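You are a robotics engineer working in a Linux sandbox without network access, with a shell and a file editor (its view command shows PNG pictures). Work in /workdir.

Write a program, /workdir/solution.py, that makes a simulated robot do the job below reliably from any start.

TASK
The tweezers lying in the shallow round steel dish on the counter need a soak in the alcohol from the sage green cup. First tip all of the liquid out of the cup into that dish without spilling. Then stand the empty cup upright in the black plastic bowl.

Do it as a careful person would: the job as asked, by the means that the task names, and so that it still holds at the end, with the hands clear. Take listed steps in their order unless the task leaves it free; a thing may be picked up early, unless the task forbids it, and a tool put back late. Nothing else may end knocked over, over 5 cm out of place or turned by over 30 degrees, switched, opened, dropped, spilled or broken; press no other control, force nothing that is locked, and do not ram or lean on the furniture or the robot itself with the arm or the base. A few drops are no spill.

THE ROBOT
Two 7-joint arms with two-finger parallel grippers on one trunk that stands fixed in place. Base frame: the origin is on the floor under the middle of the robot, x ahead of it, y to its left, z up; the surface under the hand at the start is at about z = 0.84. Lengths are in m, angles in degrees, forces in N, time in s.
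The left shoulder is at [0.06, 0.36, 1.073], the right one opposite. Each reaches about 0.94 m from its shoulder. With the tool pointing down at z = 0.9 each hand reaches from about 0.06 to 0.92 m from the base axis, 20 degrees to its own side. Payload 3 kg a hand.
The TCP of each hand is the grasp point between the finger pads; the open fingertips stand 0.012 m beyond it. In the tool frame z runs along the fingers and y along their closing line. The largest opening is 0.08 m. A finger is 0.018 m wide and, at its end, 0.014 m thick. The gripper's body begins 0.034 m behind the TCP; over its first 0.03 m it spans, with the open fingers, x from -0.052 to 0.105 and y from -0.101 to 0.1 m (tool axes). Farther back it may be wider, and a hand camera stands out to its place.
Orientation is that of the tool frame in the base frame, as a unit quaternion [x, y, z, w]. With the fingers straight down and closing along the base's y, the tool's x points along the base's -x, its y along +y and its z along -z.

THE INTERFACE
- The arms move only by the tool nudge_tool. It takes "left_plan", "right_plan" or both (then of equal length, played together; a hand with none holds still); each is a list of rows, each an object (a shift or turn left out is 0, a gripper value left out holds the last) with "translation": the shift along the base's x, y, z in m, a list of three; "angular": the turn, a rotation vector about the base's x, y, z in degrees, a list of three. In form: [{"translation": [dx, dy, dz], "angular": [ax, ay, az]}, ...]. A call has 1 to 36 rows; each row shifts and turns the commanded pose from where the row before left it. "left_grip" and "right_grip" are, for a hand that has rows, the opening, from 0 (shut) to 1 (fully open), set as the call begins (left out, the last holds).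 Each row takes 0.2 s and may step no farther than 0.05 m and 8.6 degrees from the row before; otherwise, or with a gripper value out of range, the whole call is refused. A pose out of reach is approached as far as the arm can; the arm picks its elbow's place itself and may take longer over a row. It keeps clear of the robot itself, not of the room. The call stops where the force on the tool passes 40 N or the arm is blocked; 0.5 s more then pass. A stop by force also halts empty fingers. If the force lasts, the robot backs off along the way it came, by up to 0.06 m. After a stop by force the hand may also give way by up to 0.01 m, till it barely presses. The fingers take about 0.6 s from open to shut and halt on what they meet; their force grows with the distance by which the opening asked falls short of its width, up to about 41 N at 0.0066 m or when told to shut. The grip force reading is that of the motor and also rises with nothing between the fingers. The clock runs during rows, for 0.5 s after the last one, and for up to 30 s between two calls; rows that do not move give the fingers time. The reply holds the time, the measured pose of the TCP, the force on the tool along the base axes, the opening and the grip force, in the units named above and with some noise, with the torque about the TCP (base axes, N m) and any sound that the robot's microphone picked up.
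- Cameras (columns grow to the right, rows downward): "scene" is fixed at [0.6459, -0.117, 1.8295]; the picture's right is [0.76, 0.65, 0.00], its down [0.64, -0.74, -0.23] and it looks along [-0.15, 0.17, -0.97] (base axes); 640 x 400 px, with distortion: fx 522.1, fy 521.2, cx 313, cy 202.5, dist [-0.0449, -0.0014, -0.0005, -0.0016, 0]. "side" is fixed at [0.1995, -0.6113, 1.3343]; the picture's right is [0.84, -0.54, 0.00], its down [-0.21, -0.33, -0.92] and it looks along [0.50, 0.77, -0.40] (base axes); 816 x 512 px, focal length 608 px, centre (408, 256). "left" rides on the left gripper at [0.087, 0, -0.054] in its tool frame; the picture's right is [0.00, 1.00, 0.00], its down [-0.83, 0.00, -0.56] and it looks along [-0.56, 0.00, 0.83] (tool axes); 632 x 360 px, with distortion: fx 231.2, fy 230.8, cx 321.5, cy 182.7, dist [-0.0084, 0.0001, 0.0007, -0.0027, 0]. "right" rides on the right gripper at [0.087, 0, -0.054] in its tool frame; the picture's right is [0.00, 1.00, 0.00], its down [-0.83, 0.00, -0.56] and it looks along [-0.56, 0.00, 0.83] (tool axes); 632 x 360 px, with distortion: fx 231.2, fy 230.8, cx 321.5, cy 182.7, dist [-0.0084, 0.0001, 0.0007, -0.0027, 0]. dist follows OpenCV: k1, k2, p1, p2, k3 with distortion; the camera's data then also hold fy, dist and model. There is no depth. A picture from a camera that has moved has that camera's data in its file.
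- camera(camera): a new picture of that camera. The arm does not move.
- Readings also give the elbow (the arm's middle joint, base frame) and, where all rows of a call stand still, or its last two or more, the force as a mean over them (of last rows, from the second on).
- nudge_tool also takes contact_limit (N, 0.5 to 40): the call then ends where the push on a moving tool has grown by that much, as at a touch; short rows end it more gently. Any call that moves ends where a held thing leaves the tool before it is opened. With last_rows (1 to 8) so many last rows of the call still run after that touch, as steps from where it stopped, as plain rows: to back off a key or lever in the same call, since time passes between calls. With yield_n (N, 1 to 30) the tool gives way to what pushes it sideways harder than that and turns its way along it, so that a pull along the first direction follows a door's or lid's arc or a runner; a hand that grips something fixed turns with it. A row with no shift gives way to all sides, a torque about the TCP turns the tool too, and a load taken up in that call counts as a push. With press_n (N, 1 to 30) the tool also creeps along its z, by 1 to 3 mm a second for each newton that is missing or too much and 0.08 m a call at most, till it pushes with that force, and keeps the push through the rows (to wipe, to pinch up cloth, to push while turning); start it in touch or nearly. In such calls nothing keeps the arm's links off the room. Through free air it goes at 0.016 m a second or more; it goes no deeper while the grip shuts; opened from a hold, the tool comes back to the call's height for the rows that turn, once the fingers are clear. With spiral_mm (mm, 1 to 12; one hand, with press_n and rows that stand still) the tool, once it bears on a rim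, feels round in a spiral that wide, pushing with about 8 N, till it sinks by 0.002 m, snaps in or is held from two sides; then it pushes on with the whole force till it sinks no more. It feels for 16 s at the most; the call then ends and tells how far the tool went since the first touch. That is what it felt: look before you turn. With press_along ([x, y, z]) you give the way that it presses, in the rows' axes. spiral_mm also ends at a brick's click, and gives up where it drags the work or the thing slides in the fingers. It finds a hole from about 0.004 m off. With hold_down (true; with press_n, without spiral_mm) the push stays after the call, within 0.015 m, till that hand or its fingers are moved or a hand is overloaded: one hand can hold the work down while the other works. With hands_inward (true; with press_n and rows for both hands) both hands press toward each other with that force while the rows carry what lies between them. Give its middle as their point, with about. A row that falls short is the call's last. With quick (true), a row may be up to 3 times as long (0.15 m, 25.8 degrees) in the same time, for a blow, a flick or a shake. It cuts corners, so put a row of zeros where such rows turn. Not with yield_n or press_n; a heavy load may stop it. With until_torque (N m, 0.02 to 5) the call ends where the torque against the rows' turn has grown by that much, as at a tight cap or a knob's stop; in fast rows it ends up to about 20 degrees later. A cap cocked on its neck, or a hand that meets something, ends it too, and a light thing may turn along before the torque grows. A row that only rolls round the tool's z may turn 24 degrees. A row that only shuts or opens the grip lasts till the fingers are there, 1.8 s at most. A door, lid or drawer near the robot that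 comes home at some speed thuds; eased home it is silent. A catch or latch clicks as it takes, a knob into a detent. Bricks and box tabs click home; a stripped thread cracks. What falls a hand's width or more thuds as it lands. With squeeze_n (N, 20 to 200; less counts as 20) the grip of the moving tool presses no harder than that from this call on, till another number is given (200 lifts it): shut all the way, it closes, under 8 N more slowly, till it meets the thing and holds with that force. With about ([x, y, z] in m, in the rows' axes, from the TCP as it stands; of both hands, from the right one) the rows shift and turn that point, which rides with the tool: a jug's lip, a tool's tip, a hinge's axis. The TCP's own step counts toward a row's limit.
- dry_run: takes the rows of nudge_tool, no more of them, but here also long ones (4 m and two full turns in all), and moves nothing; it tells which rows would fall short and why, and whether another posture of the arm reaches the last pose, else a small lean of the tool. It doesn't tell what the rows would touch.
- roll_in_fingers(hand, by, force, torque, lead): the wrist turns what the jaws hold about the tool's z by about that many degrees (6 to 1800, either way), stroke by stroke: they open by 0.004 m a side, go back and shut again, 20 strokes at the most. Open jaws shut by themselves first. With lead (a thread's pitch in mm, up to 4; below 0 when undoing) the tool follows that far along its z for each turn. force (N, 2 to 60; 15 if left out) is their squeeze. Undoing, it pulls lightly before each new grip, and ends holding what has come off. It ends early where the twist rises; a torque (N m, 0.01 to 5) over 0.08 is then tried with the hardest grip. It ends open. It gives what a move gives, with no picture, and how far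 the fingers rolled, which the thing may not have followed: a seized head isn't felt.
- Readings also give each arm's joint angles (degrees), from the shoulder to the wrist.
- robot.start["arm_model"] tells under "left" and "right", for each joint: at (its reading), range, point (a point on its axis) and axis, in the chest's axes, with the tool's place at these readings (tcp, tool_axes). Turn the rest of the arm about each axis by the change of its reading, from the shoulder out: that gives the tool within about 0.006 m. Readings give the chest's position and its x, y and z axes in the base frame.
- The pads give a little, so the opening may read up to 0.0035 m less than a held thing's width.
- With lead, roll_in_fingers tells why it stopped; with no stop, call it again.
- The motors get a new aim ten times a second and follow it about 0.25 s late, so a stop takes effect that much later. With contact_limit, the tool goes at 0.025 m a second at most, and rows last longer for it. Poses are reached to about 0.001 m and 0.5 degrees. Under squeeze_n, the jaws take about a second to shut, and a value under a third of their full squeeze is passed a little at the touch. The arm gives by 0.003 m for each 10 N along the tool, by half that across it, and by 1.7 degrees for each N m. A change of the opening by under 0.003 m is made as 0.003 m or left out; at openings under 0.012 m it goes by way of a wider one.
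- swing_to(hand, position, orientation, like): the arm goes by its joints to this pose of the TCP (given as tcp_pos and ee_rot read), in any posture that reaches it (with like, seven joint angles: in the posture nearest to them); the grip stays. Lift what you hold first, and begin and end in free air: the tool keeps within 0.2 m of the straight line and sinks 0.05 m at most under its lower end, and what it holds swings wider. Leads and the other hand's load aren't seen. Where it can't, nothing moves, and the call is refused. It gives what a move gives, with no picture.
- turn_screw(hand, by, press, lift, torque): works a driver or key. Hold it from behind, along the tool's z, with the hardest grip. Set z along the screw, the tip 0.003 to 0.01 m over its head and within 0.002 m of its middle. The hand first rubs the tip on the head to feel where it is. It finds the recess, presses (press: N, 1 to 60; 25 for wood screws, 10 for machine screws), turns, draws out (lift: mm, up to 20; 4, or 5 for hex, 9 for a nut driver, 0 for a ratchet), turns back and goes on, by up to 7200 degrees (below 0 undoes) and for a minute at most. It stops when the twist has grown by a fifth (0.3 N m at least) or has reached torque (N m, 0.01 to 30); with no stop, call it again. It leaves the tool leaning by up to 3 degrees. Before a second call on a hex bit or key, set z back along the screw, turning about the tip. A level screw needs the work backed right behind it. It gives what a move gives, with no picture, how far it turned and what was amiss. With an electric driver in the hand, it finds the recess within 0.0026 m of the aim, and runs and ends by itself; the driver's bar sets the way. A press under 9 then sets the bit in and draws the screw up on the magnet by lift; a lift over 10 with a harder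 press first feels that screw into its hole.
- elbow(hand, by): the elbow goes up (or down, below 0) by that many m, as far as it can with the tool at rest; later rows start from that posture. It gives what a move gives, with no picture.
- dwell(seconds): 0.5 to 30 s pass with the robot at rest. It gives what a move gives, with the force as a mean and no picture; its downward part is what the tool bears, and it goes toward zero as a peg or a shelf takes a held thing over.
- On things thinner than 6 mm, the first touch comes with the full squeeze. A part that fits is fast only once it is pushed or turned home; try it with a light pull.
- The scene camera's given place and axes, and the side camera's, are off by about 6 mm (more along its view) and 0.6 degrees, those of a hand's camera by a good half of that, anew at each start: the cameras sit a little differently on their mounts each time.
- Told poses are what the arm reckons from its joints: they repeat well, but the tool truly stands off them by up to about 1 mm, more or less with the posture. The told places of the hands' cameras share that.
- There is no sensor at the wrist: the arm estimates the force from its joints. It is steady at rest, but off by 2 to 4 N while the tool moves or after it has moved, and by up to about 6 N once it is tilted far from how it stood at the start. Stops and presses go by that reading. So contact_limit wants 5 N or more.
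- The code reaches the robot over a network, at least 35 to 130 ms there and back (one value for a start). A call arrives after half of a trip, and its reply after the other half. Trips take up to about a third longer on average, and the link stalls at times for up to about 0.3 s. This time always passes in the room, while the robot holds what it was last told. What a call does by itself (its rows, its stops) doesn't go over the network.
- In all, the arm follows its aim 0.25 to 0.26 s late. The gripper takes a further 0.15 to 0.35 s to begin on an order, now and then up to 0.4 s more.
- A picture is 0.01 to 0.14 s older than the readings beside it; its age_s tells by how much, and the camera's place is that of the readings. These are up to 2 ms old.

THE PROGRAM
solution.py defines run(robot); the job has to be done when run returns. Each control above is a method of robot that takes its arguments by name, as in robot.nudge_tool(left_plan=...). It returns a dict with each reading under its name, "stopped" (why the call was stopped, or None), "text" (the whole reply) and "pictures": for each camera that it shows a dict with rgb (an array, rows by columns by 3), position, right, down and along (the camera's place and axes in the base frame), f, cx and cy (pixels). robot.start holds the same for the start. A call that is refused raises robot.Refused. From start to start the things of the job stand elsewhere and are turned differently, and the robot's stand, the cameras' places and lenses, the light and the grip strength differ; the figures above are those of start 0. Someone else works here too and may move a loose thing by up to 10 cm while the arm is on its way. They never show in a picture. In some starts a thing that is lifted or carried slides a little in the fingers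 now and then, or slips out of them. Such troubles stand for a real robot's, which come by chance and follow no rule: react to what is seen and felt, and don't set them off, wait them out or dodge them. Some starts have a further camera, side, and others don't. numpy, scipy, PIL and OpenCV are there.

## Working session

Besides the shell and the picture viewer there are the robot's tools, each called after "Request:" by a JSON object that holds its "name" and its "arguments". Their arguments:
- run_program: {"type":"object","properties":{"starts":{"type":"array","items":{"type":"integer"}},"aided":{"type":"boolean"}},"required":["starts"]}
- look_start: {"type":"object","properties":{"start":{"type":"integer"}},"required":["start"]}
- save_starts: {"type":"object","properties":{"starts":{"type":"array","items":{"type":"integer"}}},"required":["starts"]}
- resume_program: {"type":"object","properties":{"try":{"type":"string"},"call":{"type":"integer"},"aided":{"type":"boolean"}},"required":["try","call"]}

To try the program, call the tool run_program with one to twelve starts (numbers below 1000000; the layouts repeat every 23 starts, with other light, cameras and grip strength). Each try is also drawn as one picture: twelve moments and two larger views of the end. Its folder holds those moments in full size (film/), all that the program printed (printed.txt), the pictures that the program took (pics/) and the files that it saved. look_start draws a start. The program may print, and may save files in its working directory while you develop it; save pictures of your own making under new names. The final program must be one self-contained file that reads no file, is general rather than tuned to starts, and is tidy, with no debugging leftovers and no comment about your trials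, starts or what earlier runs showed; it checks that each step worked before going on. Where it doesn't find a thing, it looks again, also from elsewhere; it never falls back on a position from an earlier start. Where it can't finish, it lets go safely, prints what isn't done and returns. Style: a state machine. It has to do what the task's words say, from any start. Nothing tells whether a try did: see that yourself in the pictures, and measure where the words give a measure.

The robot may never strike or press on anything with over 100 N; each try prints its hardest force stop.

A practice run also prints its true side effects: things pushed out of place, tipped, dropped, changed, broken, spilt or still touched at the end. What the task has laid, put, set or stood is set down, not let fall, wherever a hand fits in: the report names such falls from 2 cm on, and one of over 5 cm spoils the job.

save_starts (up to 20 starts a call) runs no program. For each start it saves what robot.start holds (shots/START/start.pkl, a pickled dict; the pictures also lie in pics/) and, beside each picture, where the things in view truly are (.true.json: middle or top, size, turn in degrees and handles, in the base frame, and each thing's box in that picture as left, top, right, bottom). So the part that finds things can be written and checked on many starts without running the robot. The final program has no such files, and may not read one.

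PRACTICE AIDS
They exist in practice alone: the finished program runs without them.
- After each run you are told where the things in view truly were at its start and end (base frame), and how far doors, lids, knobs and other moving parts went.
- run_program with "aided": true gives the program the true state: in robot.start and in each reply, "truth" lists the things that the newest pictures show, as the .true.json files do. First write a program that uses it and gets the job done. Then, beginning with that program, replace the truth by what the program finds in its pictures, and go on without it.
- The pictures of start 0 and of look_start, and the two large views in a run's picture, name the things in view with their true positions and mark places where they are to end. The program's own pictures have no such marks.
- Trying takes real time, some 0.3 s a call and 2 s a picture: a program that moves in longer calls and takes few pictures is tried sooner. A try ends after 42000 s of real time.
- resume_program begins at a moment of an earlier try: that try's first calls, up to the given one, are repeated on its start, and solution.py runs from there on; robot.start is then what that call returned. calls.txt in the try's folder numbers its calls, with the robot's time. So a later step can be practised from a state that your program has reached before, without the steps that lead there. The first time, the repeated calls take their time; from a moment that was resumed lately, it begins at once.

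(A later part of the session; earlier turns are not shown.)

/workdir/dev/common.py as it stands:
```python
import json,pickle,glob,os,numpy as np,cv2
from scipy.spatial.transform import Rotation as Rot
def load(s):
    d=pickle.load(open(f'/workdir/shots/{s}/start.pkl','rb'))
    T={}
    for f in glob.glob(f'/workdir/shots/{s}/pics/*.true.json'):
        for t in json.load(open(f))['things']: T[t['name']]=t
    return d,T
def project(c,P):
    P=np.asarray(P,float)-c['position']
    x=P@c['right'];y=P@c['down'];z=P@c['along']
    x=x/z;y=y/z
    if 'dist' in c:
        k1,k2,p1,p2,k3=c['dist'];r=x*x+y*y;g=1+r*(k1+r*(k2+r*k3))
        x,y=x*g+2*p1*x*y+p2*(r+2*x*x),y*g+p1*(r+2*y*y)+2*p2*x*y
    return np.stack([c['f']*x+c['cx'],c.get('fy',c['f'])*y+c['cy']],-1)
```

```bash
cd /workdir/dev; df -h /workdir | tail -1; cat > part_head.py <<'E'
"""Tip the sage cup's liquid into the steel dish, then stand the cup in the black bowl.

The three things are found as round bodies of known size in the pictures. One hand takes
the cup just under its rim, with the hand camera looking into it, tips it about its lip
low over the dish and sets it down in the bowl. A state machine runs the steps; each one
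looks before it acts and checks its result.
"""

from collections import namedtuple

import cv2
import numpy as np
from scipy.spatial.transform import Rotation

UP = np.array([0.0, 0.0, 1.0])
COUNTER = 0.84

# Radii of rim and foot, height, height of the inner floor, radius with any handle.
Shape = namedtuple("Shape", "name rim foot height floor extent")
CUP = Shape("cup", 0.026, 0.026, 0.085, 0.005, 0.026)
DISH = Shape("dish", 0.0565, 0.0555, 0.032, 0.004, 0.058)
BOWL = Shape("bowl", 0.0545, 0.042, 0.057, 0.007, 0.082)

Pose = namedtuple("Pose", "p R")


# ---------------------------------------------------------------- geometry

def unit(v):
    return v / np.linalg.norm(v)


def distance(a, b):
    return np.linalg.norm(np.subtract(a, b), axis=-1)


def turn(vector):
    """Rotation matrix of a rotation vector in radians."""
    return cv2.Rodrigues(np.asarray(vector, float))[0]


def turn_between(start, end):
    """Rotation vector, in base axes, that takes one orientation to another."""
    return Rotation.from_matrix(end @ start.T).as_rotvec()


def blend(a, b, share):
    return Pose(a.p + share * (b.p - a.p), turn(share * turn_between(a.R, b.R)) @ a.R)


def line(a, b, steps=6):
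    return [blend(a, b, share) for share in np.linspace(0, 1, steps + 1)[1:]]


def raised(pose, by):
    return Pose(pose.p + by * UP, pose.R)


def orientation(up_in_tool, heading):
    """The tool's orientation with this tool direction upright and its z on this heading."""
    ahead = unit(UP - up_in_tool[2] * up_in_tool)
    level = np.array([np.cos(heading), np.sin(heading), 0.0])
    in_base = np.column_stack([level, np.cross(UP, level), UP])
    return in_base @ np.array([ahead, np.cross(up_in_tool, ahead), up_in_tool])


def lattice(*spans):
    return np.stack(np.meshgrid(*(np.linspace(*s) for s in spans)), -1).reshape(-1, len(spans))


E
cat > part_arm.py <<'E'
# ---------------------------------------------------------------- arms

class Arm:
    """One arm: its kinematics, for judging paths, and its moves."""

    ROW_TIME = 0.2
    MAX_ROWS = 36

    def __init__(self, robot, side):
        self.robot, self.side = robot, side
        self.outward = 1 if side == "left" else -1
        self.reading = robot.start
        model = robot.start["arm_model"][side]
        chest = np.array(robot.start["chest position"])
        self.model_joints = np.radians(model["at"])
        self.model_pose = Pose(np.array(model["tcp"]) + chest, self.pose.R)
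        self.limits = np.radians(model["range"]).T
        self.pivots = np.array(model["point"]) + chest
        self.axes = np.array([unit(np.array(axis)) for axis in model["axis"]])
        self.shoulder = self.pivots[0]

    @property
    def pose(self):
        return Pose(np.array(self.reading[f"{self.side}_tcp_pos"]),
                    Rotation.from_quat(self.reading[f"{self.side}_ee_rot"]).as_matrix())

    @property
    def joints(self):
        return np.radians(self.reading[f"{self.side}_joint angles"])

    @property
    def gap(self):
        return self.reading[f"{self.side}_finger_gap"]

    def headings(self, spot):
        """Headings of the tool worth trying at a spot, about the line from the shoulder."""
        dx, dy = spot - self.shoulder[:2]
        return np.arctan2(dy, dx) + self.outward * np.radians([60, 45, 30, 20, 10, 0, -10, -25])

    def forward(self, joints):
        """The tool's pose, the Jacobian and the wrist's centre at these joint angles."""
        R, shift, pivots, axes = np.eye(3), np.zeros(3), [], []
        for pivot, axis, angle in zip(self.pivots, self.axes, joints - self.model_joints):
            pivots.append(R @ pivot + shift)
            axes.append(R @ axis)
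            R = R @ turn(axis * angle)
            shift = pivots[-1] - R @ pivot
        tcp = R @ self.model_pose.p + shift
        jacobian = np.hstack([np.cross(axes, tcp - np.array(pivots)), axes]).T
        return Pose(tcp, R @ self.model_pose.R), jacobian, pivots[4]

    def solve(self, joints, pose, rounds=10):
        """Least change of the joints that reaches a pose, and by how much it falls short."""
        for _ in range(rounds):
            now, jacobian, _ = self.forward(joints)
            error = np.r_[pose.p - now.p, turn_between(now.R, pose.R)]
            if np.abs(error).max() < 3e-4:
                break
            step = jacobian.T @ np.linalg.solve(jacobian @ jacobian.T + 3e-5 * np.eye(6), error)
            joints = np.clip(joints + step * min(1.0, 0.3 / np.abs(step).max()), *self.limits)
        return joints, max(np.linalg.norm(error[:3]), 0.1 * np.linalg.norm(error[3:]))

    def postures(self, pose):
        """Elbow-up postures for a pose, the wrist beside or under the hand."""
        dx, dy = pose.p[:2] - self.shoulder[:2]
        swivel = -self.outward * np.degrees(np.arctan2(dy, dx))
        seeds = ([swivel, 25, 10, 110, -85, 30, -70], [swivel, 55, 5, 65, -15, 15, -165])
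        found = (self.solve(np.radians(seed), pose, rounds=40) for seed in seeds)
        return [joints for joints, short in found if short < 0.001]

    def strain(self, joints, path):
        """How near a path comes to joint ends, singular postures and things on the counter
        with the wrist (infinite if out of reach), and the joints at its end."""
        worst = 0.0
        for pose in path:
            joints, short = self.solve(joints, pose)
            if short > 0.0015:
                return np.inf, joints
            _, jacobian, wrist = self.forward(joints)
            slack = min((joints - self.limits[0]).min(), (self.limits[1] - joints).min())
            agility = np.linalg.svd(jacobian, compute_uv=False)[-1]
            worst = max(worst, max(0.0, 1 - slack / 0.5) ** 2 + max(0.0, 1 - agility / 0.14) ** 2
                        + max(0.0, COUNTER + 0.135 - wrist[2]) / 0.02)
        return worst, joints

    def rows(self, start, path):
        return [{"translation": (b.p - a.p).tolist(),
                 "angular": np.degrees(turn_between(a.R, b.R)).tolist()}
                for a, b in zip([start] + path, path)]

    def can_follow(self, path):
        reply = self.robot.dry_run(**{f"{self.side}_plan": self.rows(self.pose, path)})
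        return "fall short" not in reply["text"]

    def follow(self, path, speed=0.15, turn_speed=35, **options):
        """Go along a path, easing in and out of each call. Returns why it stopped, or None."""
        path = [self.pose] + list(path)
        legs = [max(distance(a.p, b.p) / speed, 1e-6,
                    np.degrees(np.linalg.norm(turn_between(a.R, b.R))) / turn_speed)
                for a, b in zip(path, path[1:])]
        clock = np.r_[0, np.cumsum(legs)]
        needed = 2 + int(1.5 * clock[-1] / self.ROW_TIME)
        calls = -(-needed // self.MAX_ROWS)
        share = np.linspace(0, 1, -(-needed // calls) + 1)[1:]
        for call in range(calls):
            times = (call + share ** 2 * (3 - 2 * share)) / calls * clock[-1]
            marks = np.interp(times, clock, np.arange(len(path)))
            starts = np.minimum(marks.astype(int), len(legs) - 1)
            poses = [blend(path[i], path[i + 1], mark - i) for i, mark in zip(starts, marks)]
            stopped = self.nudge(self.rows(self.pose, poses), **options)
            if stopped:
                return stopped
        return None

    def nudge(self, rows, **options):
        self.reading = self.robot.nudge_tool(**{f"{self.side}_plan": rows}, **options)
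        return self.reading["stopped"]

    def move(self, pose, **options):
        return self.follow([pose], **options)

    def swing(self, pose, joints):
        """Go to a pose by the joints. Returns whether the robot did."""
        try:
            self.reading = self.robot.swing_to(
                hand=self.side, position=pose.p.tolist(), like=np.degrees(joints).tolist(),
                orientation=Rotation.from_matrix(pose.R).as_quat().tolist())
        except self.robot.Refused:
            return False
        return not self.reading["stopped"]

    def set_fingers(self, opening):
        self.nudge([{}] * 5, **{f"{self.side}_grip": opening})

    def wait(self, seconds):
        self.reading = self.robot.dwell(seconds=seconds)


# ---------------------------------------------------------------- paths

# Points on the hand in tool axes: palm, back, the box under it, camera, fingers.
HAND_POINTS = np.vstack([
    lattice((-0.022, 0.022, 2), (-0.102, 0.102, 11), (-0.034, -0.034, 1)),
    lattice((-0.033, 0.033, 2), (-0.104, 0.104, 11), (-0.1, -0.1, 1)),
    lattice((-0.052, -0.052, 1), (-0.02, 0.02, 3), (-0.085, -0.045, 3)),
    lattice((0.07, 0.106, 3), (-0.014, 0.014, 2), (-0.075, -0.038, 3)),
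    lattice((-0.009, 0.009, 2), (-0.04, 0.04, 2), (0.012, 0.012, 1)),
    lattice((-0.011, 0.011, 2), (-0.054, 0.054, 2), (-0.02, -0.02, 1))])

CARRY_HEIGHT = BOWL.height + 0.015
POUR_TILTS = np.arange(0, 111, 5)


class Grip:
    """How the cup sits in the hand: the middle of its rim and its axis, in tool axes."""

    def __init__(self, rim, axis):
        self.rim, self.axis = rim, axis
        self.ahead = unit(UP - axis[2] * axis)
        self.left = np.cross(axis, self.ahead)

    @classmethod
    def planned(cls, lean=np.radians(50), depth=0.017, short=0.002):
        """The fingers lean from the vertical and pinch the wall `depth` under the rim."""
        axis = np.array([np.sin(lean), 0.0, -np.cos(lean)])
        ahead = np.array([np.cos(lean), 0.0, np.sin(lean)])
        return cls(depth * axis + short * ahead, axis)

    def spoke(self, angle):
        return np.multiply.outer(np.cos(angle), self.ahead) + np.multiply.outer(np.sin(angle), self.left)

    def points(self):
        ring = self.rim + CUP.rim * self.spoke(np.linspace(0, 2 * np.pi, 16, endpoint=False))
        return np.vstack([ring - down * self.axis for down in np.linspace(0, CUP.height, 9)])

    def upright(self, spot, heading, foot=0.0):
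        """The tool's pose with the cup upright, its foot this high over a spot of the counter."""
        R = orientation(self.axis, heading)
        return Pose(np.r_[spot, COUNTER + foot + CUP.height] - R @ self.rim, R)


def clearance(points, places):
    """Least height of base-frame points over the things, and over low clutter anywhere."""
    ground = np.full(len(points), 0.025)
    for shape, spot in places.items():
        away = distance(points[:, :2], spot)
        top = np.interp(away, [shape.extent + 0.006, shape.extent + 0.03], [shape.height, 0])
        ground = np.maximum(ground, top)
    return (points[:, 2] - COUNTER - ground).min()


def pour_path(grip, places, heading, lip_angle, nearer):
    """Poses that tip the cup through POUR_TILTS about its lip, as low over the dish as the hand
    and the cup allow, and the lip's mean height over the dish while the liquid runs."""
    spoke = grip.spoke(lip_angle)
    lip = grip.rim + CUP.rim * spoke
    body = np.vstack([HAND_POINTS, grip.points()]) - lip
    aim = places[DISH] - nearer * np.array([np.cos(heading), np.sin(heading)])
    path, heights = [], []
    for tilt in np.radians(POUR_TILTS):
        R = orientation(np.cos(tilt) * grip.axis - np.sin(tilt) * spoke, heading)
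        flow = R @ (np.sin(tilt) * grip.axis + np.cos(tilt) * spoke)
        place = np.r_[aim - 0.007 * flow[:2], 0.0]
        place[2] = 0.012 - clearance(body @ R.T + place, places)
        path.append(Pose(place - R @ lip, R))
        heights.append(place[2] - COUNTER - DISH.height)
    return path, np.mean(np.array(heights)[(POUR_TILTS >= 45) & (POUR_TILTS <= 95)])


Plan = namedtuple("Plan", "cost heading path joints")


def ranked(plans):
    return sorted((plan for plan in plans if np.isfinite(plan.cost)), key=lambda plan: plan.cost)


def grasp_plans(arm, places, foot=0.0):
    """Ways to take the cup, best first: a look pose high over it and the way down."""
    others = {shape: spot for shape, spot in places.items() if shape is not CUP}
    plans = []
    for heading in arm.headings(places[CUP]):
        low = Grip.planned().upright(places[CUP], heading, foot)
        room = clearance(HAND_POINTS @ low.R.T + low.p, others)
        path = [raised(low, height) for height in (0.18, 0.12, 0.06, 0.0)]
        for joints in arm.postures(path[0]):
            cost, _ = arm.strain(joints, path)
            plans.append(Plan(cost + max(0.0, 0.012 - room) / 0.008, heading, path, joints))
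    return ranked(plans)


def pour_plans(arm, start, joints, grip, places):
    """Ways to carry the cup to the dish and tip it, best first. The lip is kept between the
    fingers' tips and the cup's front; it goes round or nearer only for a far dish."""
    for lip_angle, nearer in ((30, 0.0), (45, 0.01), (55, 0.025)):
        plans = []
        for heading in arm.headings(places[DISH]):
            path, height = pour_path(grip, places, heading, arm.outward * np.radians(lip_angle), nearer)
            cost, _ = arm.strain(joints, line(start, path[0], 3) + path[2::2])
            plans.append(Plan(cost + height / 0.04, (heading, arm.outward * np.radians(lip_angle), nearer), path, joints))
        yield from ranked(plans)


def stand_plans(arm, start, joints, grip, spot, foot):
    """Ways to carry the cup upright to a spot and lower it there, best first."""
    plans = []
    for heading in arm.headings(spot):
        path = line(start, grip.upright(spot, heading, CARRY_HEIGHT)) + [grip.upright(spot, heading, foot)]
        cost, end = arm.strain(joints, path)
        plans.append(Plan(cost + 0.1 * np.linalg.norm(turn_between(start.R, path[-1].R)), heading, path, end))
    return ranked(plans)


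E
cat > p1.py <<'E'
from common import *
import time,sys
exec(open('part_head.py').read()+open('part_arm.py').read())
np.set_printoptions(precision=0,suppress=True,linewidth=220)
class R: pass
def truth_places(T):
    b=T['black tint bowl']; y=np.radians(b['yaw'])
    return {CUP:np.array(T['sage tool cup']['centre'][:2]),DISH:np.array(T['steel instrument dish']['centre'][:2]),BOWL:np.array(b['centre'][:2])-0.0115*np.array([np.cos(y),np.sin(y)])}
for s in range(23):
    d,T=load(s); r=R(); r.start=d; P=truth_places(T)
    for h in ('left','right'):
        t=time.time(); arm=Arm(r,h); G=grasp_plans(arm,P)
        if not G: print(s,h,'no grasp'); continue
        g=G[0]; _,q=arm.strain(g.joints,g.path[:3]); O={k:v for k,v in P.items() if k is not CUP}
        pp=next(pour_plans(arm,g.path[2],q,Grip.planned(),O),None)
        if pp is None: print(s,h,'no pour'); continue
        _,q1=arm.strain(q,line(g.path[2],pp.path[0],3)); _,q2=arm.strain(q1,pp.path); _,q3=arm.strain(q2,pp.path[::-1])
        S=stand_plans(arm,pp.path[0],q3,Grip.planned(),P[BOWL],0.007)
        print(s,h,f'g {g.cost:.2f} {np.degrees(g.heading):.0f}',np.degrees(g.joints),f'p {pp.cost:.2f} {np.degrees(pp.heading[0]):.0f} {np.degrees(pp.heading[1]):.0f}',np.degrees(q2), f'b {S[0].cost:.2f} {np.degrees(S[0].heading):.0f} {np.degrees(S[0].joints)}' if S else 'no bowl',f'{time.time()-t:.1f}s')
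E
python3 p1.py
```

```text
/dev/vda        252G  1.6G   80G   2% /
0 left g 0.00 41 [ 19.   8.  11. 114. -62.  56. -74.] p 1.11 7 30 [ 57.  55. -48.  83. -79.   8.  95.] b 0.01 14 [ 42.  46.  16.  81. -75.  58. -68.] 0.3s
0 right g 0.00 -4 [ 38.  30.  10.  85. -63.  47. -92.] p 1.23 54 -30 [ -9.  72.  55.  80. -23.  -6. -69.] b 0.58 -43 [100.  50. -74. 137.  -7.  15. -92.] 0.3s
1 left g 1.07 -1 [  12.   66.   -2.   32.  -13.   34. -161.] p 1.04 7 30 [ 71.  73. -62.  91.  30.  -5.   9.] b 0.02 1 [ 83.  49. -44.  96. -34.  18. -90.] 0.3s
1 right no grasp
2 left g 0.00 32 [ 28.  17.  10. 103. -62.  58. -77.] p 1.27 -11 30 [ 48.  66. -47.  77. -22. -19.  33.] b 0.07 -8 [ 28.  57.  17.  67. -81.  32. -93.] 0.3s
2 right g 0.00 -27 [ 34.  24.  10.  93. -62.  60. -80.] p 1.66 17 -45 [ 55.  82. -69.  61. -28. -20.  52.] b 0.10 -4 [  10.   31.    3.  105. -109.   15.  -60.] 0.3s
3 left g 0.00 44 [ 16.  13.  10. 108. -62.  57. -75.] p 1.31 -11 30 [ 49.  67. -51.  76. -29. -19.  43.] b 0.05 -8 [ 24.  50.  20.  80. -89.  32. -84.] 0.3s
3 right g 0.02 20 [  58.   36.  -23.   86.  -22.   15. -136.] p 1.46 52 -45 [  -8.   82.   67.   69.   -2.   -5. -115.] b 0.20 -27 [  82.   55.  -63.  118.    7.    6. -117.] 0.3s
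4 left g 0.00 34 [ 25.   9.  11. 112. -62.  57. -74.] p 1.17 -6 30 [ 65.  70. -66.  82. -45. -14.  74.] b 0.14 -19 [ 38.  61.  21.  61. -81.  35. -96.] 0.3s
4 right g 0.00 -23 [ 38.  24.  10.  92. -61.  60. -80.] p 1.09 6 -30 [ 65.  69. -63.  85. -30. -14.  57.] b 0.06 -24 [  12.   13.   -6.  132. -113.   24.  -43.] 0.3s
5 left g 0.00 45 [ 14.   9.  11. 114. -62.  57. -74.] p 1.04 26 30 [ 45.  46. -28.  86. -77.  33.  89.] b 0.00 27 [ 28.  29.  14. 109. -78.  53. -56.] 0.3s
5 right g 0.02 22 [  60.   36.  -23.   85.  -22.   15. -137.] p 1.39 57 -30 [ -1.  73.  56.  72.  -2.  -3. -89.] b 0.20 -12 [  99.   56.  -64.  121.   14.    5. -122.] 0.3s
6 left g 0.00 28 [ 15.  35.  10.  78. -62.  48. -95.] p 1.15 -6 30 [ 65.  70. -65.  82. -44. -14.  73.] b 0.02 2 [ 33.  37.  16.  98. -87.  43. -66.] 0.3s
6 right g 0.36 22 [  34.   56.   -3.   50.  -15.   26. -158.] p 1.19 -4 -30 [ 72.  76. -63.  84.  30.  -2.  10.] b 0.03 -23 [ 98.  46. -73. 136. -32.   0. -84.] 0.3s
7 left g 0.11 -9 [   2.   47.    9.   66.  -14.   17. -172.] p 1.28 -31 30 [ -3.  64.  42.  79.  15. -20. -83.] b 0.04 -16 [  66.   53.  -35.   93.    9.   -4. -151.] 0.3s
7 right no grasp
8 left g 0.11 -11 [   4.   47.    9.   67.  -14.   17. -172.] p 1.21 22 30 [ 77.  86. -76.  86.  32.  17.  26.] b 0.16 -24 [  60.   61.  -26.   70.  -15.    7. -133.] 0.3s
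8 right no grasp
9 left g 0.00 26 [ 34.  12.  11. 109. -62.  57. -75.] p 1.11 -6 30 [ 65.  69. -64.  84. -35. -14.  63.] b 0.04 -17 [ 37.  52.  16.  74. -84.  31. -87.] 0.3s
9 right g 0.00 -27 [ 33.  11.  11. 111. -62.  57. -75.] p 1.11 6 -30 [ 65.  69. -64.  84. -37. -14.  64.] b 0.05 -19 [  12.   14.   -0.  130. -112.   25.  -45.] 0.3s
10 left g 0.00 48 [ 12.  14.  10. 106. -62.  58. -76.] p 1.11 7 30 [ 54.  52. -43.  83. -84.  11.  96.] b 0.01 4 [ 32.  33.  16. 103. -88.  42. -63.] 0.3s
10 right g 0.06 41 [  35.   44.    9.   72.  -14.   15. -171.] p 1.30 39 -30 [  4.  64.  44.  80.  17. -20. -87.] b 0.19 -35 [ 108.   71.  -74.  127.   42.   24. -127.] 0.3s
11 left g 0.00 58 [  2.  13.  10. 108. -62.  57. -75.] p 1.06 7 30 [ 46.  48. -31.  83. -92.  17.  96.] b 0.06 3 [ 35.  57.  20.  66. -80.  48. -83.] 0.3s
11 right no grasp
12 left g 0.00 17 [  5.  -2.   8. 129. -74.  24. -87.] p 1.15 26 30 [ 42.  43. -23.  87. -79.  36.  88.] b 0.01 19 [ 19.  21.  13. 122. -92.  39. -53.] 0.3s
12 right g 0.02 25 [  62.   37.  -22.   84.  -22.   16. -137.] p 1.68 57 -30 [ -1.  72.  55.  73.  -0.  -2. -89.] b 0.16 -7 [  96.   57.  -60.  110.    4.    9. -115.] 0.2s
13 left g 0.00 33 [ 27.  15.  10. 106. -62.  58. -76.] p 1.08 7 30 [ 62.  60. -57.  85. -66.   2.  89.] b 0.05 -1 [ 41.  54.  14.  69. -77.  45. -82.] 0.3s
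13 right g 0.00 -25 [ 35.  24.  10.  92. -61.  60. -80.] p 1.28 19 -30 [ 56.  65. -47.  78. -21. -20.  32.] b 0.13 -34 [ 15.  16.   1. 128. -92.  36. -50.] 0.3s
14 left g 0.00 50 [ 10.   8.  11. 115. -62.  56. -74.] p 1.04 26 30 [ 43.  45. -25.  86. -79.  35.  90.] b 0.00 27 [ 28.  34.  16. 102. -78.  55. -59.] 0.3s
14 right g 0.04 44 [  37.   42.    9.   75.  -15.   13. -171.] p 1.48 42 -30 [ 12.  66.  39.  70.  17. -15. -84.] b 0.13 -15 [  97.   60.  -64.  119.   29.    7. -134.] 0.3s
15 left g 0.02 6 [  33.   35.  -24.   88.  -23.   14. -136.] p 1.04 7 30 [ 71.  73. -62.  91.  32.  -4.   8.] b 0.02 1 [ 76.  55. -40.  84. -28.  22. -96.] 0.3s
15 right no grasp
16 left g 0.00 53 [  6.  -9.  12. 134. -61.  54. -71.] p 1.04 7 30 [ 44.  47. -28.  83. -94.  18.  96.] b 0.15 -20 [ 37.  61.  24.  62. -85.  36. -95.] 0.3s
16 right g 0.01 51 [  44.   37.    8.   83.  -15.   10. -169.] p 1.29 39 -30 [  4.  63.  43.  80.  15. -20. -84.] b 0.25 -54 [  94.   71.  -75.  132.   45.   23. -129.] 0.3s
17 left g 0.00 37 [ 22.   6.  11. 117. -62.  56. -73.] p 1.10 7 30 [ 59.  57. -52.  84. -75.   6.  94.] b 1.04 -44 [  31.   84.   40.   32.  -57.   23. -161.] 0.3s
17 right g 0.00 -20 [ 41.  28.   9.  87. -61.  61. -81.] p 1.26 19 -30 [ 56.  65. -46.  79. -18. -20.  28.] b 0.15 -39 [ 14.  26.  -4. 114. -85.  34. -58.] 0.3s
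18 left g 0.00 45 [ 16.  29.   9.  85. -61.  61. -82.] p 1.11 7 30 [ 58.  56. -51.  84. -76.   6.  94.] b 0.25 -31 [  38.   64.   22.   57.  -78.   26. -108.] 0.3s
18 right g 0.19 36 [  30.   50.   10.   61.  -14.   20. -173.] p 1.31 39 -30 [  4.  64.  44.  80.  18. -21. -88.] b 0.27 -57 [  93.   73.  -75.  133.   49.   24. -132.] 0.3s
19 left g 0.00 55 [  4.  -2.  11. 126. -62.  55. -72.] p 1.19 4 30 [ 42.  49. -22.  77. -92.  20.  90.] b 0.00 5 [ 27.  34.  20. 103. -90.  44. -63.] 0.3s
19 right g 0.09 50 [  43.   46.    9.   69.  -14.   16. -172.] p 1.42 -4 -30 [ 73.  79. -64.  83.  42.   0.   1.] b 0.03 -20 [ 100.   50.  -69.  134.   -5.    0. -106.] 0.3s
20 left g 0.00 42 [ 17.   0.  11. 124. -62.  55. -72.] p 1.04 26 30 [ 46.  46. -28.  86. -77.  33.  89.] b 0.06 5 [ 34.  53.  16.  72. -79.  46. -80.] 0.3s
20 right g 0.00 -1 [ 41.  28.  10.  88. -64.  46. -91.] p 1.39 57 -30 [ -3.  76.  57.  71. -23.  -2. -71.] b 0.55 41 [ -24.   38.   30.  121.  -56.  -20. -167.] 0.2s
21 left g 0.00 47 [ 14.  23.  10.  94. -62.  60. -79.] p 1.19 4 30 [ 52.  54. -37.  78. -81.  13.  90.] no bowl 0.2s
21 right g 0.15 38 [  32.   49.    9.   63.  -14.   19. -172.] p 1.30 -4 -30 [ 72.  78. -63.  83.  38.  -1.   4.] b 0.07 -44 [  76.   49.  -70.  135.  -10.   -0. -101.] 0.3s
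22 left g 0.00 57 [  3.   7.  11. 116. -62.  56. -73.] p 1.06 7 30 [ 46.  48. -30.  83. -93.  17.  96.] b 0.00 5 [ 30.  44.  19.  88. -85.  45. -72.] 0.3s
22 right g 0.70 48 [  43.   61.   10.   42.  -13.   28. -175.] p 1.31 39 -30 [  4.  64.  45.  79.  19. -21. -90.] b 0.19 -25 [  94.   61.  -66.  124.   43.    7. -144.] 0.3s
```

```bash
cd /workdir/dev; python3 - <<'E'
s=open('part_arm.py').read()
s=s.replace("plans.append(Plan(cost + max(0.0, 0.012 - room) / 0.008, heading, path, joints))","cost += max(0.0, 0.012 - room) / 0.008 + 0.08 * abs(heading)\n            plans.append(Plan(cost, heading, path, joints))")
open('part_arm.py','w').write(s)
E
cat > tail_collect.py <<'E'
import pickle
def truth_places(T):
    T={t['name']:t for t in T}; out={}
    if 'sage tool cup' in T: out[CUP]=np.array(T['sage tool cup']['centre'][:2])
    if 'steel instrument dish' in T: out[DISH]=np.array(T['steel instrument dish']['centre'][:2])
    if 'black tint bowl' in T:
        b=T['black tint bowl']; y=np.radians(b['yaw']); out[BOWL]=np.array(b['centre'][:2])-0.0115*np.array([np.cos(y),np.sin(y)])
    return out
def run(robot):
    arms={s:Arm(robot,s) for s in('left','right')}; P=truth_places(robot.start['truth']); log=[]; S={'arm':None}
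    def save(tag,r):
        for c,p in r['pictures'].items():
            m={k:v for k,v in p.items() if k!='rgb'}; m['png']=cv2.imencode('.png',p['rgb'])[1]
            log.append(dict(tag=tag,cam=c,pic=m,truth=r['truth'],hands={s:(a.pose.p,a.pose.R,a.gap) for s,a in arms.items()},side=S['arm'] and S['arm'].side))
        pickle.dump(log,open('log.pkl','wb'))
    save('start',robot.start)
    def look(tag,*cams):
        arm=S['arm']
        for c in cams:
            r=robot.camera(camera=c); save(tag,r)
            for k,v in truth_places(r['truth']).items():
                if k is not CUP or not S.get('held'):
                    if distance(v,P[k])>0.002: print('MOVED',k.name,P[k],v)
                    P[k]=v
        t=[t for t in r['truth'] if t['name']=='sage tool cup']
        print(tag,arm.reading['time'],arm.reading['stopped'],arm.pose.p,np.degrees(arm.joints).round(),arm.gap,arm.reading[arm.side+'_wrist_force'],t and (((np.array(t[0]['centre'])-arm.pose.p)@arm.pose.R*1000).round(1),t[0]['tilt'],t[0]['foot_top_z']))
    G=Grip.planned(); best=[]
    O=lambda:{k:v for k,v in P.items() if k is not CUP}
    for arm in arms.values():
        for g in grasp_plans(arm,P)[:1]:
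            _,q=arm.strain(g.joints,g.path[:3]); pp=next(pour_plans(arm,g.path[2],q,G,O()),None); st=stand_plans(arm,g.path[2],q,G,P[BOWL],0.007)
            best.append((g.cost+(pp.cost if pp else 6)+(st[0].cost if st else 3),arm.side,g))
    _,side,g=min(best,key=lambda b:b[0]); arm=S['arm']=arms[side]; other=arms['left' if side=='right' else 'right']
    print(side,[b[0] for b in best])
    other.move(Pose(np.array([0.36,0.45*other.outward,1.3]),other.pose.R),speed=0.25)
    print('swing',arm.swing(g.path[0],g.joints),np.degrees(g.joints).round()); look('high',side,'scene',other.side)
    for i in range(3):
        c0=P[CUP]; low=G.upright(P[CUP],g.heading); arm.move(raised(low,0.11)); look('mid',side)
        if distance(c0,P[CUP])>0.002: continue
        arm.move(raised(low,0.045)); look('hover',side)
        if distance(c0,P[CUP])<0.002: break
    arm.move(low,speed=0.025,contact_limit=10); look('down',side)
    arm.set_fingers(0); S['held']=True; look('shut',side)
    arm.move(raised(low,0.012),speed=0.03); look('lift1',side)
    arm.move(raised(low,CARRY_HEIGHT),speed=0.06); look('lift2',side,'scene')
    if arm.gap<0.04: return
    for i in range(3):
        d0=P[DISH]
        for pp in pour_plans(arm,arm.pose,arm.joints,G,O()):
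            top=Pose(np.r_[pp.path[0].p[:2],arm.pose.p[2]],pp.path[0].R)
            ok=arm.can_follow([top]+pp.path); print('pour plan',pp.cost,pp.heading,ok)
            if ok: break
        arm.move(top,speed=0.08,turn_speed=20); look('over',side,'scene')
        if distance(d0,P[DISH])<0.002: break
    if arm.gap<0.04: return
    for a,b in ((0,6),(6,10),(10,15),(15,23)):
        arm.follow(pp.path[a:b],speed=0.04,turn_speed=16); look(f'pour{POUR_TILTS[b-1]}',side)
        if arm.gap<0.04: return
    arm.wait(1.5); look('held',side)
    arm.follow(pp.path[::-1]+[top],speed=0.1,turn_speed=35); look('back',side)
    for i in range(3):
        b0=P[BOWL]
        for st in stand_plans(arm,arm.pose,arm.joints,G,P[BOWL],BOWL.floor):
            ok=arm.can_follow(st.path); print('stand plan',st.cost,st.heading,ok)
            if ok: break
        short=G.upright(P[BOWL]-0.09*np.array([np.cos(st.heading),np.sin(st.heading)]),st.heading,CARRY_HEIGHT)
        arm.move(short); look('short',side,'scene')
        if arm.gap<0.04: return
        if distance(b0,P[BOWL])>0.002: continue
        arm.move(st.path[-2]); look('overbowl',side,'scene')
        if distance(b0,P[BOWL])<0.002: break
    arm.move(raised(st.path[-1],0.012),speed=0.06); look('inbowl',side)
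    arm.move(raised(st.path[-1],-0.008),speed=0.012,contact_limit=6); look('touch',side)
    arm.set_fingers(0.85); S['held']=False; look('open',side)
    arm.move(raised(arm.pose,0.14),speed=0.1); look('end',side,'scene')
E
cat part_head.py part_arm.py tail_collect.py > ../solution.py
```

```text
(no output)
```

Request:
{"name": "run_program", "arguments": {"starts": [0,1,12,21], "aided": true}}

```text
start 0: the program ran to its end; ended at 78 s after 51 calls; force stops 0; side effects: none; picture: runs/005_start0/film.png
truly, at the start (base frame, m): sage tool cup middle [0.657, 0.153, 0.882], turned 169.0 degrees; steel instrument dish middle [0.8, 0.05, 0.856], turned 0.0 degrees; black tint bowl middle [0.61, -0.197, 0.868], turned 3.0 degrees; nail drill switch middle [0.873, -0.258, 0.865], slid to 0.0 (shut 0.0, open 0.012)
truly, at the end (base frame, m): sage tool cup middle [0.599, -0.199, 0.886], turned 172.0 degrees; steel instrument dish middle [0.8, 0.05, 0.856], turned 0.0 degrees; black tint bowl middle [0.61, -0.197, 0.868], turned 3.0 degrees; nail drill switch middle [0.873, -0.258, 0.865], slid to 0.0 (shut 0.0, open 0.012); cordless nail drill middle [0.905, -0.264, 0.851], turned -100.0 degrees; steel tweezers middle [0.8, 0.048, 0.848], turned 0.0 degrees; sprung leg of the tweezers middle [0.798, 0.053, 0.848], turned to 0.0 degrees (shut 0.0, open 5.0)
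truly, parts that move: nail drill switch slides from 0 (shut) to 12 (open) mm: 0 at the start, 0 to 0 on the way, 0 at the end; sprung leg of the tweezers turns from 0 (shut) to 5 (open) degrees: 0 at the start, 0 to 0 on the way, 0 at the end; top counter drawer slides from 0 (shut) to 380 (open) mm: 0 at the start, 0 to 0 on the way, 0 at the end; wax heater switch slides from 0 (shut) to 12 (open) mm: 0 at the start, 0 to 0 on the way, 0 at the end; one-minute key slides from 0 (shut) to 2 (open) mm: -0 at the start, -0 to -0 on the way, -0 at the end; half-minute key slides from 0 (shut) to 2 (open) mm: -0 at the start, -0 to -0 on the way, -0 at the end
851, 0.937])
lift2 20.7 None [0.6547 0.1518 0.9806] [ 11.  13.   9. 124. -95.  25. -65.] 0.0511 [0.2, 1.4, -1.9] (array([-18.1,   0.4,  18.3]), 1, [0.912, 0.998])
pour plan 1.1028121957125732 (np.float64(0.12682332229704463), np.float64(0.5235987755982988), 0.0) True
over 25.3 None [0.772  0.0294 0.9806] [ 15.  36.  14.  91. -80.  31. -85.] 0.0511 [-1.3, 2.4, -1.0] (array([-18.3,  -0.3,  18. ]), 1, [0.912, 0.998])
pour25 30.6 None [0.7772 0.0188 0.9574] [  9.  43.  24.  82. -52.  40. -89.] 0.0511 [0.8, 3.0, -1.8] (array([-18.8,   0.3,  18.4]), 25, [0.879, 0.987])
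pour45 35.9 None [0.8028 0.0107 0.9477] [ 14.  52.  21.  66. -38.  50. -60.] 0.0511 [-0.9, 0.8, -2.4] (array([-18.2,   0.5,  18.6]), 45, [0.872, 0.984])
pour70 41.9 None [0.8251 0.0295 0.9259] [ 20.  51.   6.  71. -38.  35.  -3.] 0.0511 [1.3, 1.9, -1.4] (array([-18.8,   0.9,  18. ]), 70, [0.867, 0.964])
pour110 47.3 None [0.8129 0.0446 0.9514] [ 57.  55. -49.  83. -79.   7.  95.] 0.0511 [0.2, 4.0, -1.0] (array([-18.4,   1.1,  18.2]), 110, [0.91, 1.008])
held 49.6 None [0.8129 0.0447 0.9515] [ 57.  55. -49.  83. -79.   7.  95.] 0.0511 [0.4, 4.3, -1.5] (array([-18.3,   1. ,  18.2]), 110, [0.91, 1.008])
back 59.5 None [0.7713 0.0301 0.9804] [ 18.  36.  10.  91. -78.  30. -85.] 0.0511 [-0.5, 2.3, -0.2] (array([-18.3,   0.4,  17.7]), 0, [0.912, 0.997])
stand plan 0.01149225976477558 0.2443918638692888 True
short 64.4 None [ 0.5087 -0.22    0.9806] [ 45.  36.  21.  90. -72.  65. -66.] 0.0511 [0.7, 1.7, -0.7] (array([-18.3,   0.5,  18.1]), 1, [0.912, 0.998])
overbowl 66.7 None [ 0.5972 -0.1981  0.9806] [ 40.  41.  19.  82. -72.  61. -73.] 0.0511 [-0.5, 4.1, -1.6] (array([-18.5,   0.3,  17.8]), 1, [0.912, 0.997])
inbowl 69.3 None [ 0.5965 -0.1985  0.9268] [ 42.  46.  17.  82. -75.  59. -69.] 0.0511 [0.0, 0.7, -1.1] (array([-18.2,   0.1,  18.5]), 1, [0.858, 0.944])
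touch 72.4 stopped in row 12 (left hand): the force on the tool changed by as much as was asked; the commanded pose now lies on the row's line, as far along as the tool got [ 0.5967 -0.1987  0.9125] [ 42.  47.  16.  81. -76.  58. -68.] 0.0511 [0.4, 2.9, 2.4] (array([-18.1,  -0.1,  18.2]), 1, [0.844, 0.93])
MOVED cup [0.657 0.153] [ 0.599 -0.199]
open 74.4 None [ 0.5968 -0.1987  0.9126] [ 42.  47.  16.  81. -76.  58. -68.] 0.0683 [0.2, 3.3, 0.6] (array([-18.9,   0.8,  18.8]), 0, [0.844, 0.929])
end 77.7 None [ 0.5966 -0.1984  1.0527] [ 40.  36.  20.  80. -68.  64. -80.] 0.0683 [-0.2, 2.2, 0.7] (array([-125.7,    0.6,  109.5]), 0, [0.844, 0.929])

start 1: the program ran to its end; ended at 36 s after 25 calls; force stops 0; side effects: tool cup tipped; spilled 42 ml or g; something was spilt; picture: runs/005_start1/film.png
truly, at the start (base frame, m): sage tool cup middle [0.972, 0.181, 0.882], turned 148.0 degrees; steel instrument dish middle [0.8, 0.05, 0.856], turned 0.0 degrees; black tint bowl middle [0.607, -0.164, 0.868], turned 100.0 degrees; sprung leg of the tweezers middle [0.798, 0.053, 0.848], turned to 0.0 degrees (shut 0.0, open 5.0); steel tweezers middle [0.8, 0.048, 0.848], turned 0.0 degrees; nail drill switch middle [0.873, -0.258, 0.865], slid to 0.0 (shut 0.0, open 0.012); yellow hair tie middle [0.85, 0.41, 0.842], turned 0.0 degrees; big kabuki brush middle [0.892, 0.328, 0.853], turned -90.0 degrees; cordless nail drill middle [0.905, -0.264, 0.851], turned -100.0 degrees
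truly, at the end (base frame, m): sage tool cup middle [0.836, 0.16, 0.866], turned -110.0 degrees; steel instrument dish middle [0.8, 0.05, 0.856], turned 0.0 degrees; black tint bowl middle [0.607, -0.164, 0.868], turned 100.0 degrees; steel tweezers middle [0.8, 0.048, 0.848], turned 0.0 degrees; sprung leg of the tweezers middle [0.798, 0.053, 0.848], turned to 0.0 degrees (shut 0.0, open 5.0); nail drill switch middle [0.873, -0.258, 0.865], slid to 0.0 (shut 0.0, open 0.012); cordless nail drill middle [0.905, -0.264, 0.851], turned -100.0 degrees; nail swatch plate middle [1.085, -0.001, 0.848], turned -84.0 degrees; wax heater switch middle [1.075, -0.135, 0.867], slid to 0.0 (shut 0.0, open 0.012); big kabuki brush middle [0.892, 0.328, 0.853], turned -90.0 degrees; one-minute key middle [1.117, 0.141, 0.936], slid to -0.0 (shut 0.0, open 0.002); honey wax cartridge middle [1.04, -0.26, 0.908], turned -90.0 degrees; lilac wax heater middle [1.115, -0.155, 0.893], turned -90.0 degrees; half-minute key middle [1.117, 0.209, 0.936], slid to -0.0 (shut 0.0, open 0.002); nail gel pot lid middle [1.16, 0.0, 0.86], turned -90.0 degrees; pink nail gel pot middle [1.16, 0.0, 0.85], turned -90.0 degrees
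truly, parts that move: sprung leg of the tweezers turns from 0 (shut) to 5 (open) degrees: 0 at the start, 0 to 0 on the way, 0 at the end; nail drill switch slides from 0 (shut) to 12 (open) mm: 0 at the start, 0 to 0 on the way, 0 at the end; half-minute key slides from 0 (shut) to 2 (open) mm: -0 at the start, -0 to -0 on the way, -0 at the end; one-minute key slides from 0 (shut) to 2 (open) mm: -0 at the start, -0 to -0 on the way, -0 at the end; wax heater switch slides from 0 (shut) to 12 (open) mm: 0 at the start, 0 to 0 on the way, 0 at the end
left [np.float64(2.206478853642043)]
swing True [  12.   66.   -2.   32.  -13.   34. -161.]
high 8.6 None [0.9704 0.1816 1.0877] [  12.   66.   -1.   31.  -14.   34. -161.] 0.08 [0.4, -1.6, -0.9] (array([-156.3,    0.3,  133.7]), 0, [0.84, 0.925])
mid 10.5 None [0.9694 0.1807 1.0186] [  12.   66.   -2.   41.  -16.   24. -157.] 0.08 [-0.7, -0.1, -0.2] (array([-103.1,   -0.4,   89.7]), 0, [0.84, 0.925])
hover 12.1 None [0.9701 0.18   0.9524] [  12.   74.   -4.   37.  -17.   21. -154.] 0.08 [-1.1, -0.1, 0.8] (array([-52.8,  -1.1,  46.6]), 0, [0.84, 0.925])
down 15.9 None [0.969  0.1824 0.9087] [  16.   80.  -13.   32.   -2.   19. -160.] 0.08 [-1.5, -0.9, -1.3] (array([-18.5,   1.3,  19.5]), 0, [0.84, 0.925])
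shut 18.2 None [0.969  0.1823 0.9084] [  16.   80.  -13.   32.   -2.   19. -160.] 0.0512 [-1.2, -0.8, -1.3] (array([-17.5,   0.3,  18.6]), 0, [0.84, 0.925])
lift1 19.8 None [0.9702 0.1811 0.9197] [  16.   80.  -14.   32.   -1.   20. -161.] 0.0512 [-0.8, -0.8, -4.8] (array([-17.9,   1.1,  18.7]), 0, [0.851, 0.937])
lift2 22.2 None [0.9711 0.1801 0.9798] [  16.   71.  -13.   39.   -2.   22. -162.] 0.0512 [-0.6, -0.9, -3.2] (array([-17.3,   1. ,  19.6]), 0, [0.911, 0.997])
pour plan 1.2384705014201494 (np.float64(0.3886227100961941), np.float64(0.5235987755982988), 0.0) True
over 25.5 stopped in row 12 (left hand): the held thing left the tool; the commanded pose is now the measured one [0.8907 0.115  0.9805] [  41.   56.  -35.   74.   -4.   14. -138.] 0.0412 [-0.9, -0.3, -1.1] (array([-118.3,  -52.3,   37.5]), 90, [0.839, 0.893])
pour25 35.6 None [0.7871 0.0135 0.9568] [  57.   53.  -41.   75.   10.   42. -105.] 0.0 [-0.1, -1.3, -1.4] (array([ 85.9, -89.6, 129.2]), 90, [0.839, 0.893])

start 12: the program ran to its end; ended at 77 s after 51 calls; force stops 0; side effects: none; picture: runs/005_start12/film.png
truly, at the start (base frame, m): sage tool cup middle [0.654, 0.225, 0.882], turned 69.0 degrees; steel instrument dish middle [0.8, 0.1, 0.856], turned 0.0 degrees; black tint bowl middle [0.628, 0.075, 0.868], turned -58.0 degrees
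truly, at the end (base frame, m): sage tool cup middle [0.622, 0.085, 0.886], turned 70.0 degrees; steel instrument dish middle [0.8, 0.1, 0.856], turned 0.0 degrees; black tint bowl middle [0.628, 0.075, 0.868], turned -58.0 degrees; steel tweezers middle [0.8, 0.098, 0.848], turned 0.0 degrees; sprung leg of the tweezers middle [0.798, 0.103, 0.848], turned to 0.0 degrees (shut 0.0, open 5.0); nail drill switch middle [0.873, -0.208, 0.865], slid to 0.0 (shut 0.0, open 0.012); cordless nail drill middle [0.905, -0.214, 0.851], turned -100.0 degrees
truly, parts that move: sprung leg of the tweezers turns from 0 (shut) to 5 (open) degrees: 0 at the start, 0 to 0 on the way, 0 at the end; top counter drawer slides from 0 (shut) to 380 (open) mm: 0 at the start, 0 to 0 on the way, 0 at the end; nail drill switch slides from 0 (shut) to 12 (open) mm: 0 at the start, 0 to 0 on the way, 0 at the end; wax heater switch slides from 0 (shut) to 12 (open) mm: 0 at the start, 0 to 0 on the way, 0 at the end; one-minute key slides from 0 (shut) to 2 (open) mm: -0 at the start, -0 to -0 on the way, -0 at the end; half-minute key slides from 0 (shut) to 2 (open) mm: -0 at the start, -0 to -0 on the way, -0 at the end
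8.6]), 0, [0.852, 0.937])
lift2 20.7 None [0.6524 0.2246 0.9799] [  7.  10.   6. 128. -98.  24. -62.] 0.0506 [1.3, -0.2, -3.8] (array([-18.1,   0.5,  18.7]), 0, [0.912, 0.997])
pour plan 1.1471125905590953 (np.float64(0.44751997515716985), np.float64(0.5235987755982988), 0.0) True
over 25.8 None [0.7787 0.0718 0.9798] [ 17.  36.  12.  89. -74.  45. -77.] 0.0506 [2.9, 0.6, -3.6] (array([-18.4,   0.7,  18.2]), 1, [0.911, 0.997])
pour25 31.1 None [0.7896 0.0621 0.9569] [ 11.  44.  20.  78. -50.  50. -76.] 0.0506 [0.0, -1.5, -0.8] (array([-18.8,  -0.3,  18.8]), 25, [0.88, 0.985])
pour45 36.2 None [0.8137 0.0641 0.9478] [ 12.  51.  19.  66. -39.  56. -44.] 0.0506 [1.8, -0.2, -1.6] (array([-18.4,  -1.4,  17.9]), 45, [0.874, 0.981])
pour70 42.2 None [0.8301 0.0881 0.9266] [ 19.  49.   5.  72. -42.  43.  13.] 0.0506 [2.7, 1.5, -3.6] (array([-16.9,  -1.2,  18.3]), 70, [0.869, 0.961])
pour110 47.5 None [0.8137 0.0993 0.9681] [ 44.  44. -26.  86. -78.  35.  88.] 0.0506 [3.2, -1.3, -0.6] (array([-16.6,  -0.3,  17.5]), 110, [0.928, 1.021])
held 49.8 None [0.8137 0.0991 0.968 ] [ 44.  44. -26.  86. -78.  35.  88.] 0.0506 [3.2, -1.3, -0.5] (array([-16.6,  -0. ,  17.5]), 110, [0.928, 1.021])
back 59.6 None [0.7797 0.0711 0.9801] [ 17.  37.  12.  89. -74.  45. -78.] 0.0506 [1.2, -1.8, -2.4] (array([-18.6,   1. ,  18.4]), 0, [0.912, 0.997])
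stand plan 0.01131684737607178 0.329906592969358 True
short 63.3 None [0.5348 0.0551 0.9795] [ 23.   6.  17. 133. -80.  44. -58.] 0.0506 [2.3, -0.2, 0.0] (array([-18.1,  -0.2,  18.2]), 0, [0.912, 0.997])
overbowl 65.4 None [0.62   0.0848 0.9805] [ 19.  13.  13. 123. -83.  39. -63.] 0.0506 [0.8, -0.9, -0.7] (array([-18.3,   0.4,  17.9]), 0, [0.912, 0.998])
inbowl 67.9 None [0.62   0.0842 0.9266] [ 20.  19.  12. 122. -90.  39. -55.] 0.0506 [3.4, 0.6, -1.1] (array([-18.2,  -0.1,  18.1]), 0, [0.858, 0.944])
touch 71.0 stopped in row 12 (left hand): the force on the tool changed by as much as was asked; the commanded pose now lies on the row's line, as far along as the tool got [0.6201 0.0841 0.9122] [ 20.  21.  12. 122. -92.  39. -53.] 0.0506 [3.3, -1.2, 1.9] (array([-17.9,  -0.1,  17.8]), 0, [0.844, 0.929])
MOVED cup [0.654 0.225] [0.622 0.085]
open 73.1 None [0.6201 0.0841 0.9121] [ 20.  21.  12. 122. -92.  39. -53.] 0.0678 [3.3, -0.7, 2.0] (array([-18.6,  -0.1,  18.4]), 0, [0.844, 0.929])
end 76.3 None [0.62   0.0837 1.052 ] [ 18.   6.  14. 123. -73.  40. -75.] 0.0678 [2.2, -0.1, -1.0] (array([-125.5,    0.3,  108.7]), 0, [0.844, 0.929])

start 21: the program ran to its end; ended at 76 s after 51 calls; force stops 0; side effects: none; picture: runs/005_start21/film.png
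truly, at the start (base frame, m): sage tool cup middle [0.761, 0.196, 0.882], turned 128.0 degrees; steel instrument dish middle [0.8, 0.0, 0.856], turned 0.0 degrees; black tint bowl middle [0.658, -0.342, 0.868], turned 98.0 degrees; nail drill switch middle [0.873, -0.308, 0.865], slid to 0.0 (shut 0.0, open 0.012)
truly, at the end (base frame, m): sage tool cup middle [0.66, -0.354, 0.886], turned 58.0 degrees; steel instrument dish middle [0.8, 0.0, 0.856], turned 0.0 degrees; black tint bowl middle [0.658, -0.342, 0.868], turned 98.0 degrees; nail drill switch middle [0.873, -0.308, 0.865], slid to 0.0 (shut 0.0, open 0.012); cordless nail drill middle [0.905, -0.314, 0.851], turned -100.0 degrees; gold bangle middle [0.88, -0.53, 0.843], turned 0.0 degrees; new brush head middle [0.973, -0.54, 0.894], turned -90.0 degrees; honey wax cartridge middle [1.04, -0.31, 0.908], turned -90.0 degrees; worn brush head middle [0.988, -0.61, 1.039], turned -90.0 degrees; cleaner start key middle [1.026, -0.466, 0.882], slid to -0.0 (shut 0.0, open 0.002); brush head stand middle [0.975, -0.54, 0.854], turned -90.0 degrees; steel tweezers middle [0.8, -0.002, 0.848], turned 0.0 degrees; sprung leg of the tweezers middle [0.798, 0.003, 0.848], turned to 0.0 degrees (shut 0.0, open 5.0); electric toothbrush middle [0.99, -0.61, 0.926], turned -90.0 degrees
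truly, parts that move: nail drill switch slides from 0 (shut) to 12 (open) mm: 0 at the start, 0 to 0 on the way, 0 at the end; sprung leg of the tweezers turns from 0 (shut) to 5 (open) degrees: 0 at the start, 0 to 0 on the way, 0 at the end; half-minute key slides from 0 (shut) to 2 (open) mm: -0 at the start, -0 to -0 on the way, -0 at the end; one-minute key slides from 0 (shut) to 2 (open) mm: -0 at the start, -0 to -0 on the way, -0 at the end; top counter drawer slides from 0 (shut) to 380 (open) mm: 0 at the start, 0 to 0 on the way, 0 at the end; hair dryer switch slides from 0 (shut) to 24 (open) mm: -0 at the start, -0 to -0 on the way, -0 at the end; wax heater switch slides from 0 (shut) to 12 (open) mm: 0 at the start, 0 to 0 on the way, 0 at the end; cleaner start key slides from 0 (shut) to 2 (open) mm: -0 at the start, -0 to -0 on the way, -0 at the end
.9805] [  42.   56.   -7.   64.  -20.   11. -150.] 0.0511 [0.5, -1.6, -1.5] (array([-18.3,   0. ,  17.9]), 0, [0.912, 0.997])
pour plan 1.1886453325272677 (np.float64(-0.07071103610484358), np.float64(-0.5235987755982988), 0.0) True
over 25.8 None [0.7708 0.0183 0.9799] [  62.   47.  -42.   92.  -20.   11. -116.] 0.0508 [-0.9, -0.6, -1.4] (array([-18.4,   0.2,  18.3]), 0, [0.911, 0.997])
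pour25 30.9 None [0.7761 0.0309 0.9578] [  49.   48.  -25.   78.   -1.   33. -115.] 0.0508 [-1.2, 0.1, -2.4] (array([-18.4,  -0.2,  19. ]), 25, [0.879, 0.987])
pour45 36.0 None [0.8    0.0386 0.9474] [ 45.  58. -26.  58.  10.  49. -80.] 0.0508 [-0.3, 0.3, -1.4] (array([-18. ,   0.1,  19.1]), 45, [0.871, 0.983])
pour70 41.8 None [0.8231 0.0218 0.9256] [ 52.  62. -38.  64.  20.  35. -31.] 0.0508 [-1.3, 0.5, -2.7] (array([-17.3,   0.6,  18.9]), 70, [0.865, 0.963])
pour110 47.1 None [0.8125 0.0058 0.9518] [ 72.  76. -63.  84.  32.  -1.   9.] 0.0508 [-2.0, -1.0, 0.8] (array([-17.3,  -0.1,  18.5]), 110, [0.909, 1.007])
held 49.2 None [0.8126 0.0057 0.9517] [ 72.  76. -63.  84.  32.  -1.   9.] 0.0508 [-1.8, -1.1, 0.6] (array([-17.4,  -0.1,  18.4]), 110, [0.909, 1.007])
back 58.9 None [0.7705 0.0188 0.9809] [  61.   46.  -41.   91.  -22.   12. -115.] 0.0508 [-1.0, -0.9, -1.5] (array([-18.2,  -0.4,  18.6]), 0, [0.912, 0.997])
stand plan 0.070384848661547 -0.7742046487340061 True
short 63.5 None [ 0.594  -0.2893  0.9799] [102.  40. -89. 144. -23.  12. -92.] 0.0508 [-2.2, 0.2, -0.1] (array([-17.7,   0.5,  19.2]), 0, [0.911, 0.997])
overbowl 65.5 None [ 0.6579 -0.3522  0.9798] [ 81.  39. -80. 135. -26.   8. -95.] 0.0508 [-3.3, 0.1, -1.0] (array([-18. ,  -0.3,  18.7]), 0, [0.911, 0.997])
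inbowl 67.9 None [ 0.6581 -0.3523  0.927 ] [ 76.  46. -73. 135. -25.   2. -90.] 0.0508 [-3.0, -0.1, -0.5] (array([-18.3,   0. ,  18.7]), 0, [0.858, 0.944])
touch 70.9 stopped in row 12 (right hand): the force on the tool changed by as much as was asked; the commanded pose now lies on the row's line, as far along as the tool got [ 0.6582 -0.3516  0.9125] [ 74.  48. -71. 134. -24.   0. -89.] 0.0508 [-2.7, 0.7, 1.9] (array([-17.6,   0.5,  18.7]), 0, [0.844, 0.929])
MOVED cup [0.761 0.196] [ 0.66  -0.354]
open 73.0 None [ 0.6582 -0.3516  0.9125] [ 74.  48. -71. 134. -24.   0. -89.] 0.0677 [-2.2, 0.6, 1.4] (array([-18.4,   0.5,  19.3]), 0, [0.844, 0.929])
end 76.1 None [ 0.6577 -0.3523  1.0524] [ 92.  30. -91. 133. -30.  17. -99.] 0.0677 [-1.9, 0.2, 1.1] (array([-125.6,   -1.2,  109.2]), 0, [0.844, 0.929])
```

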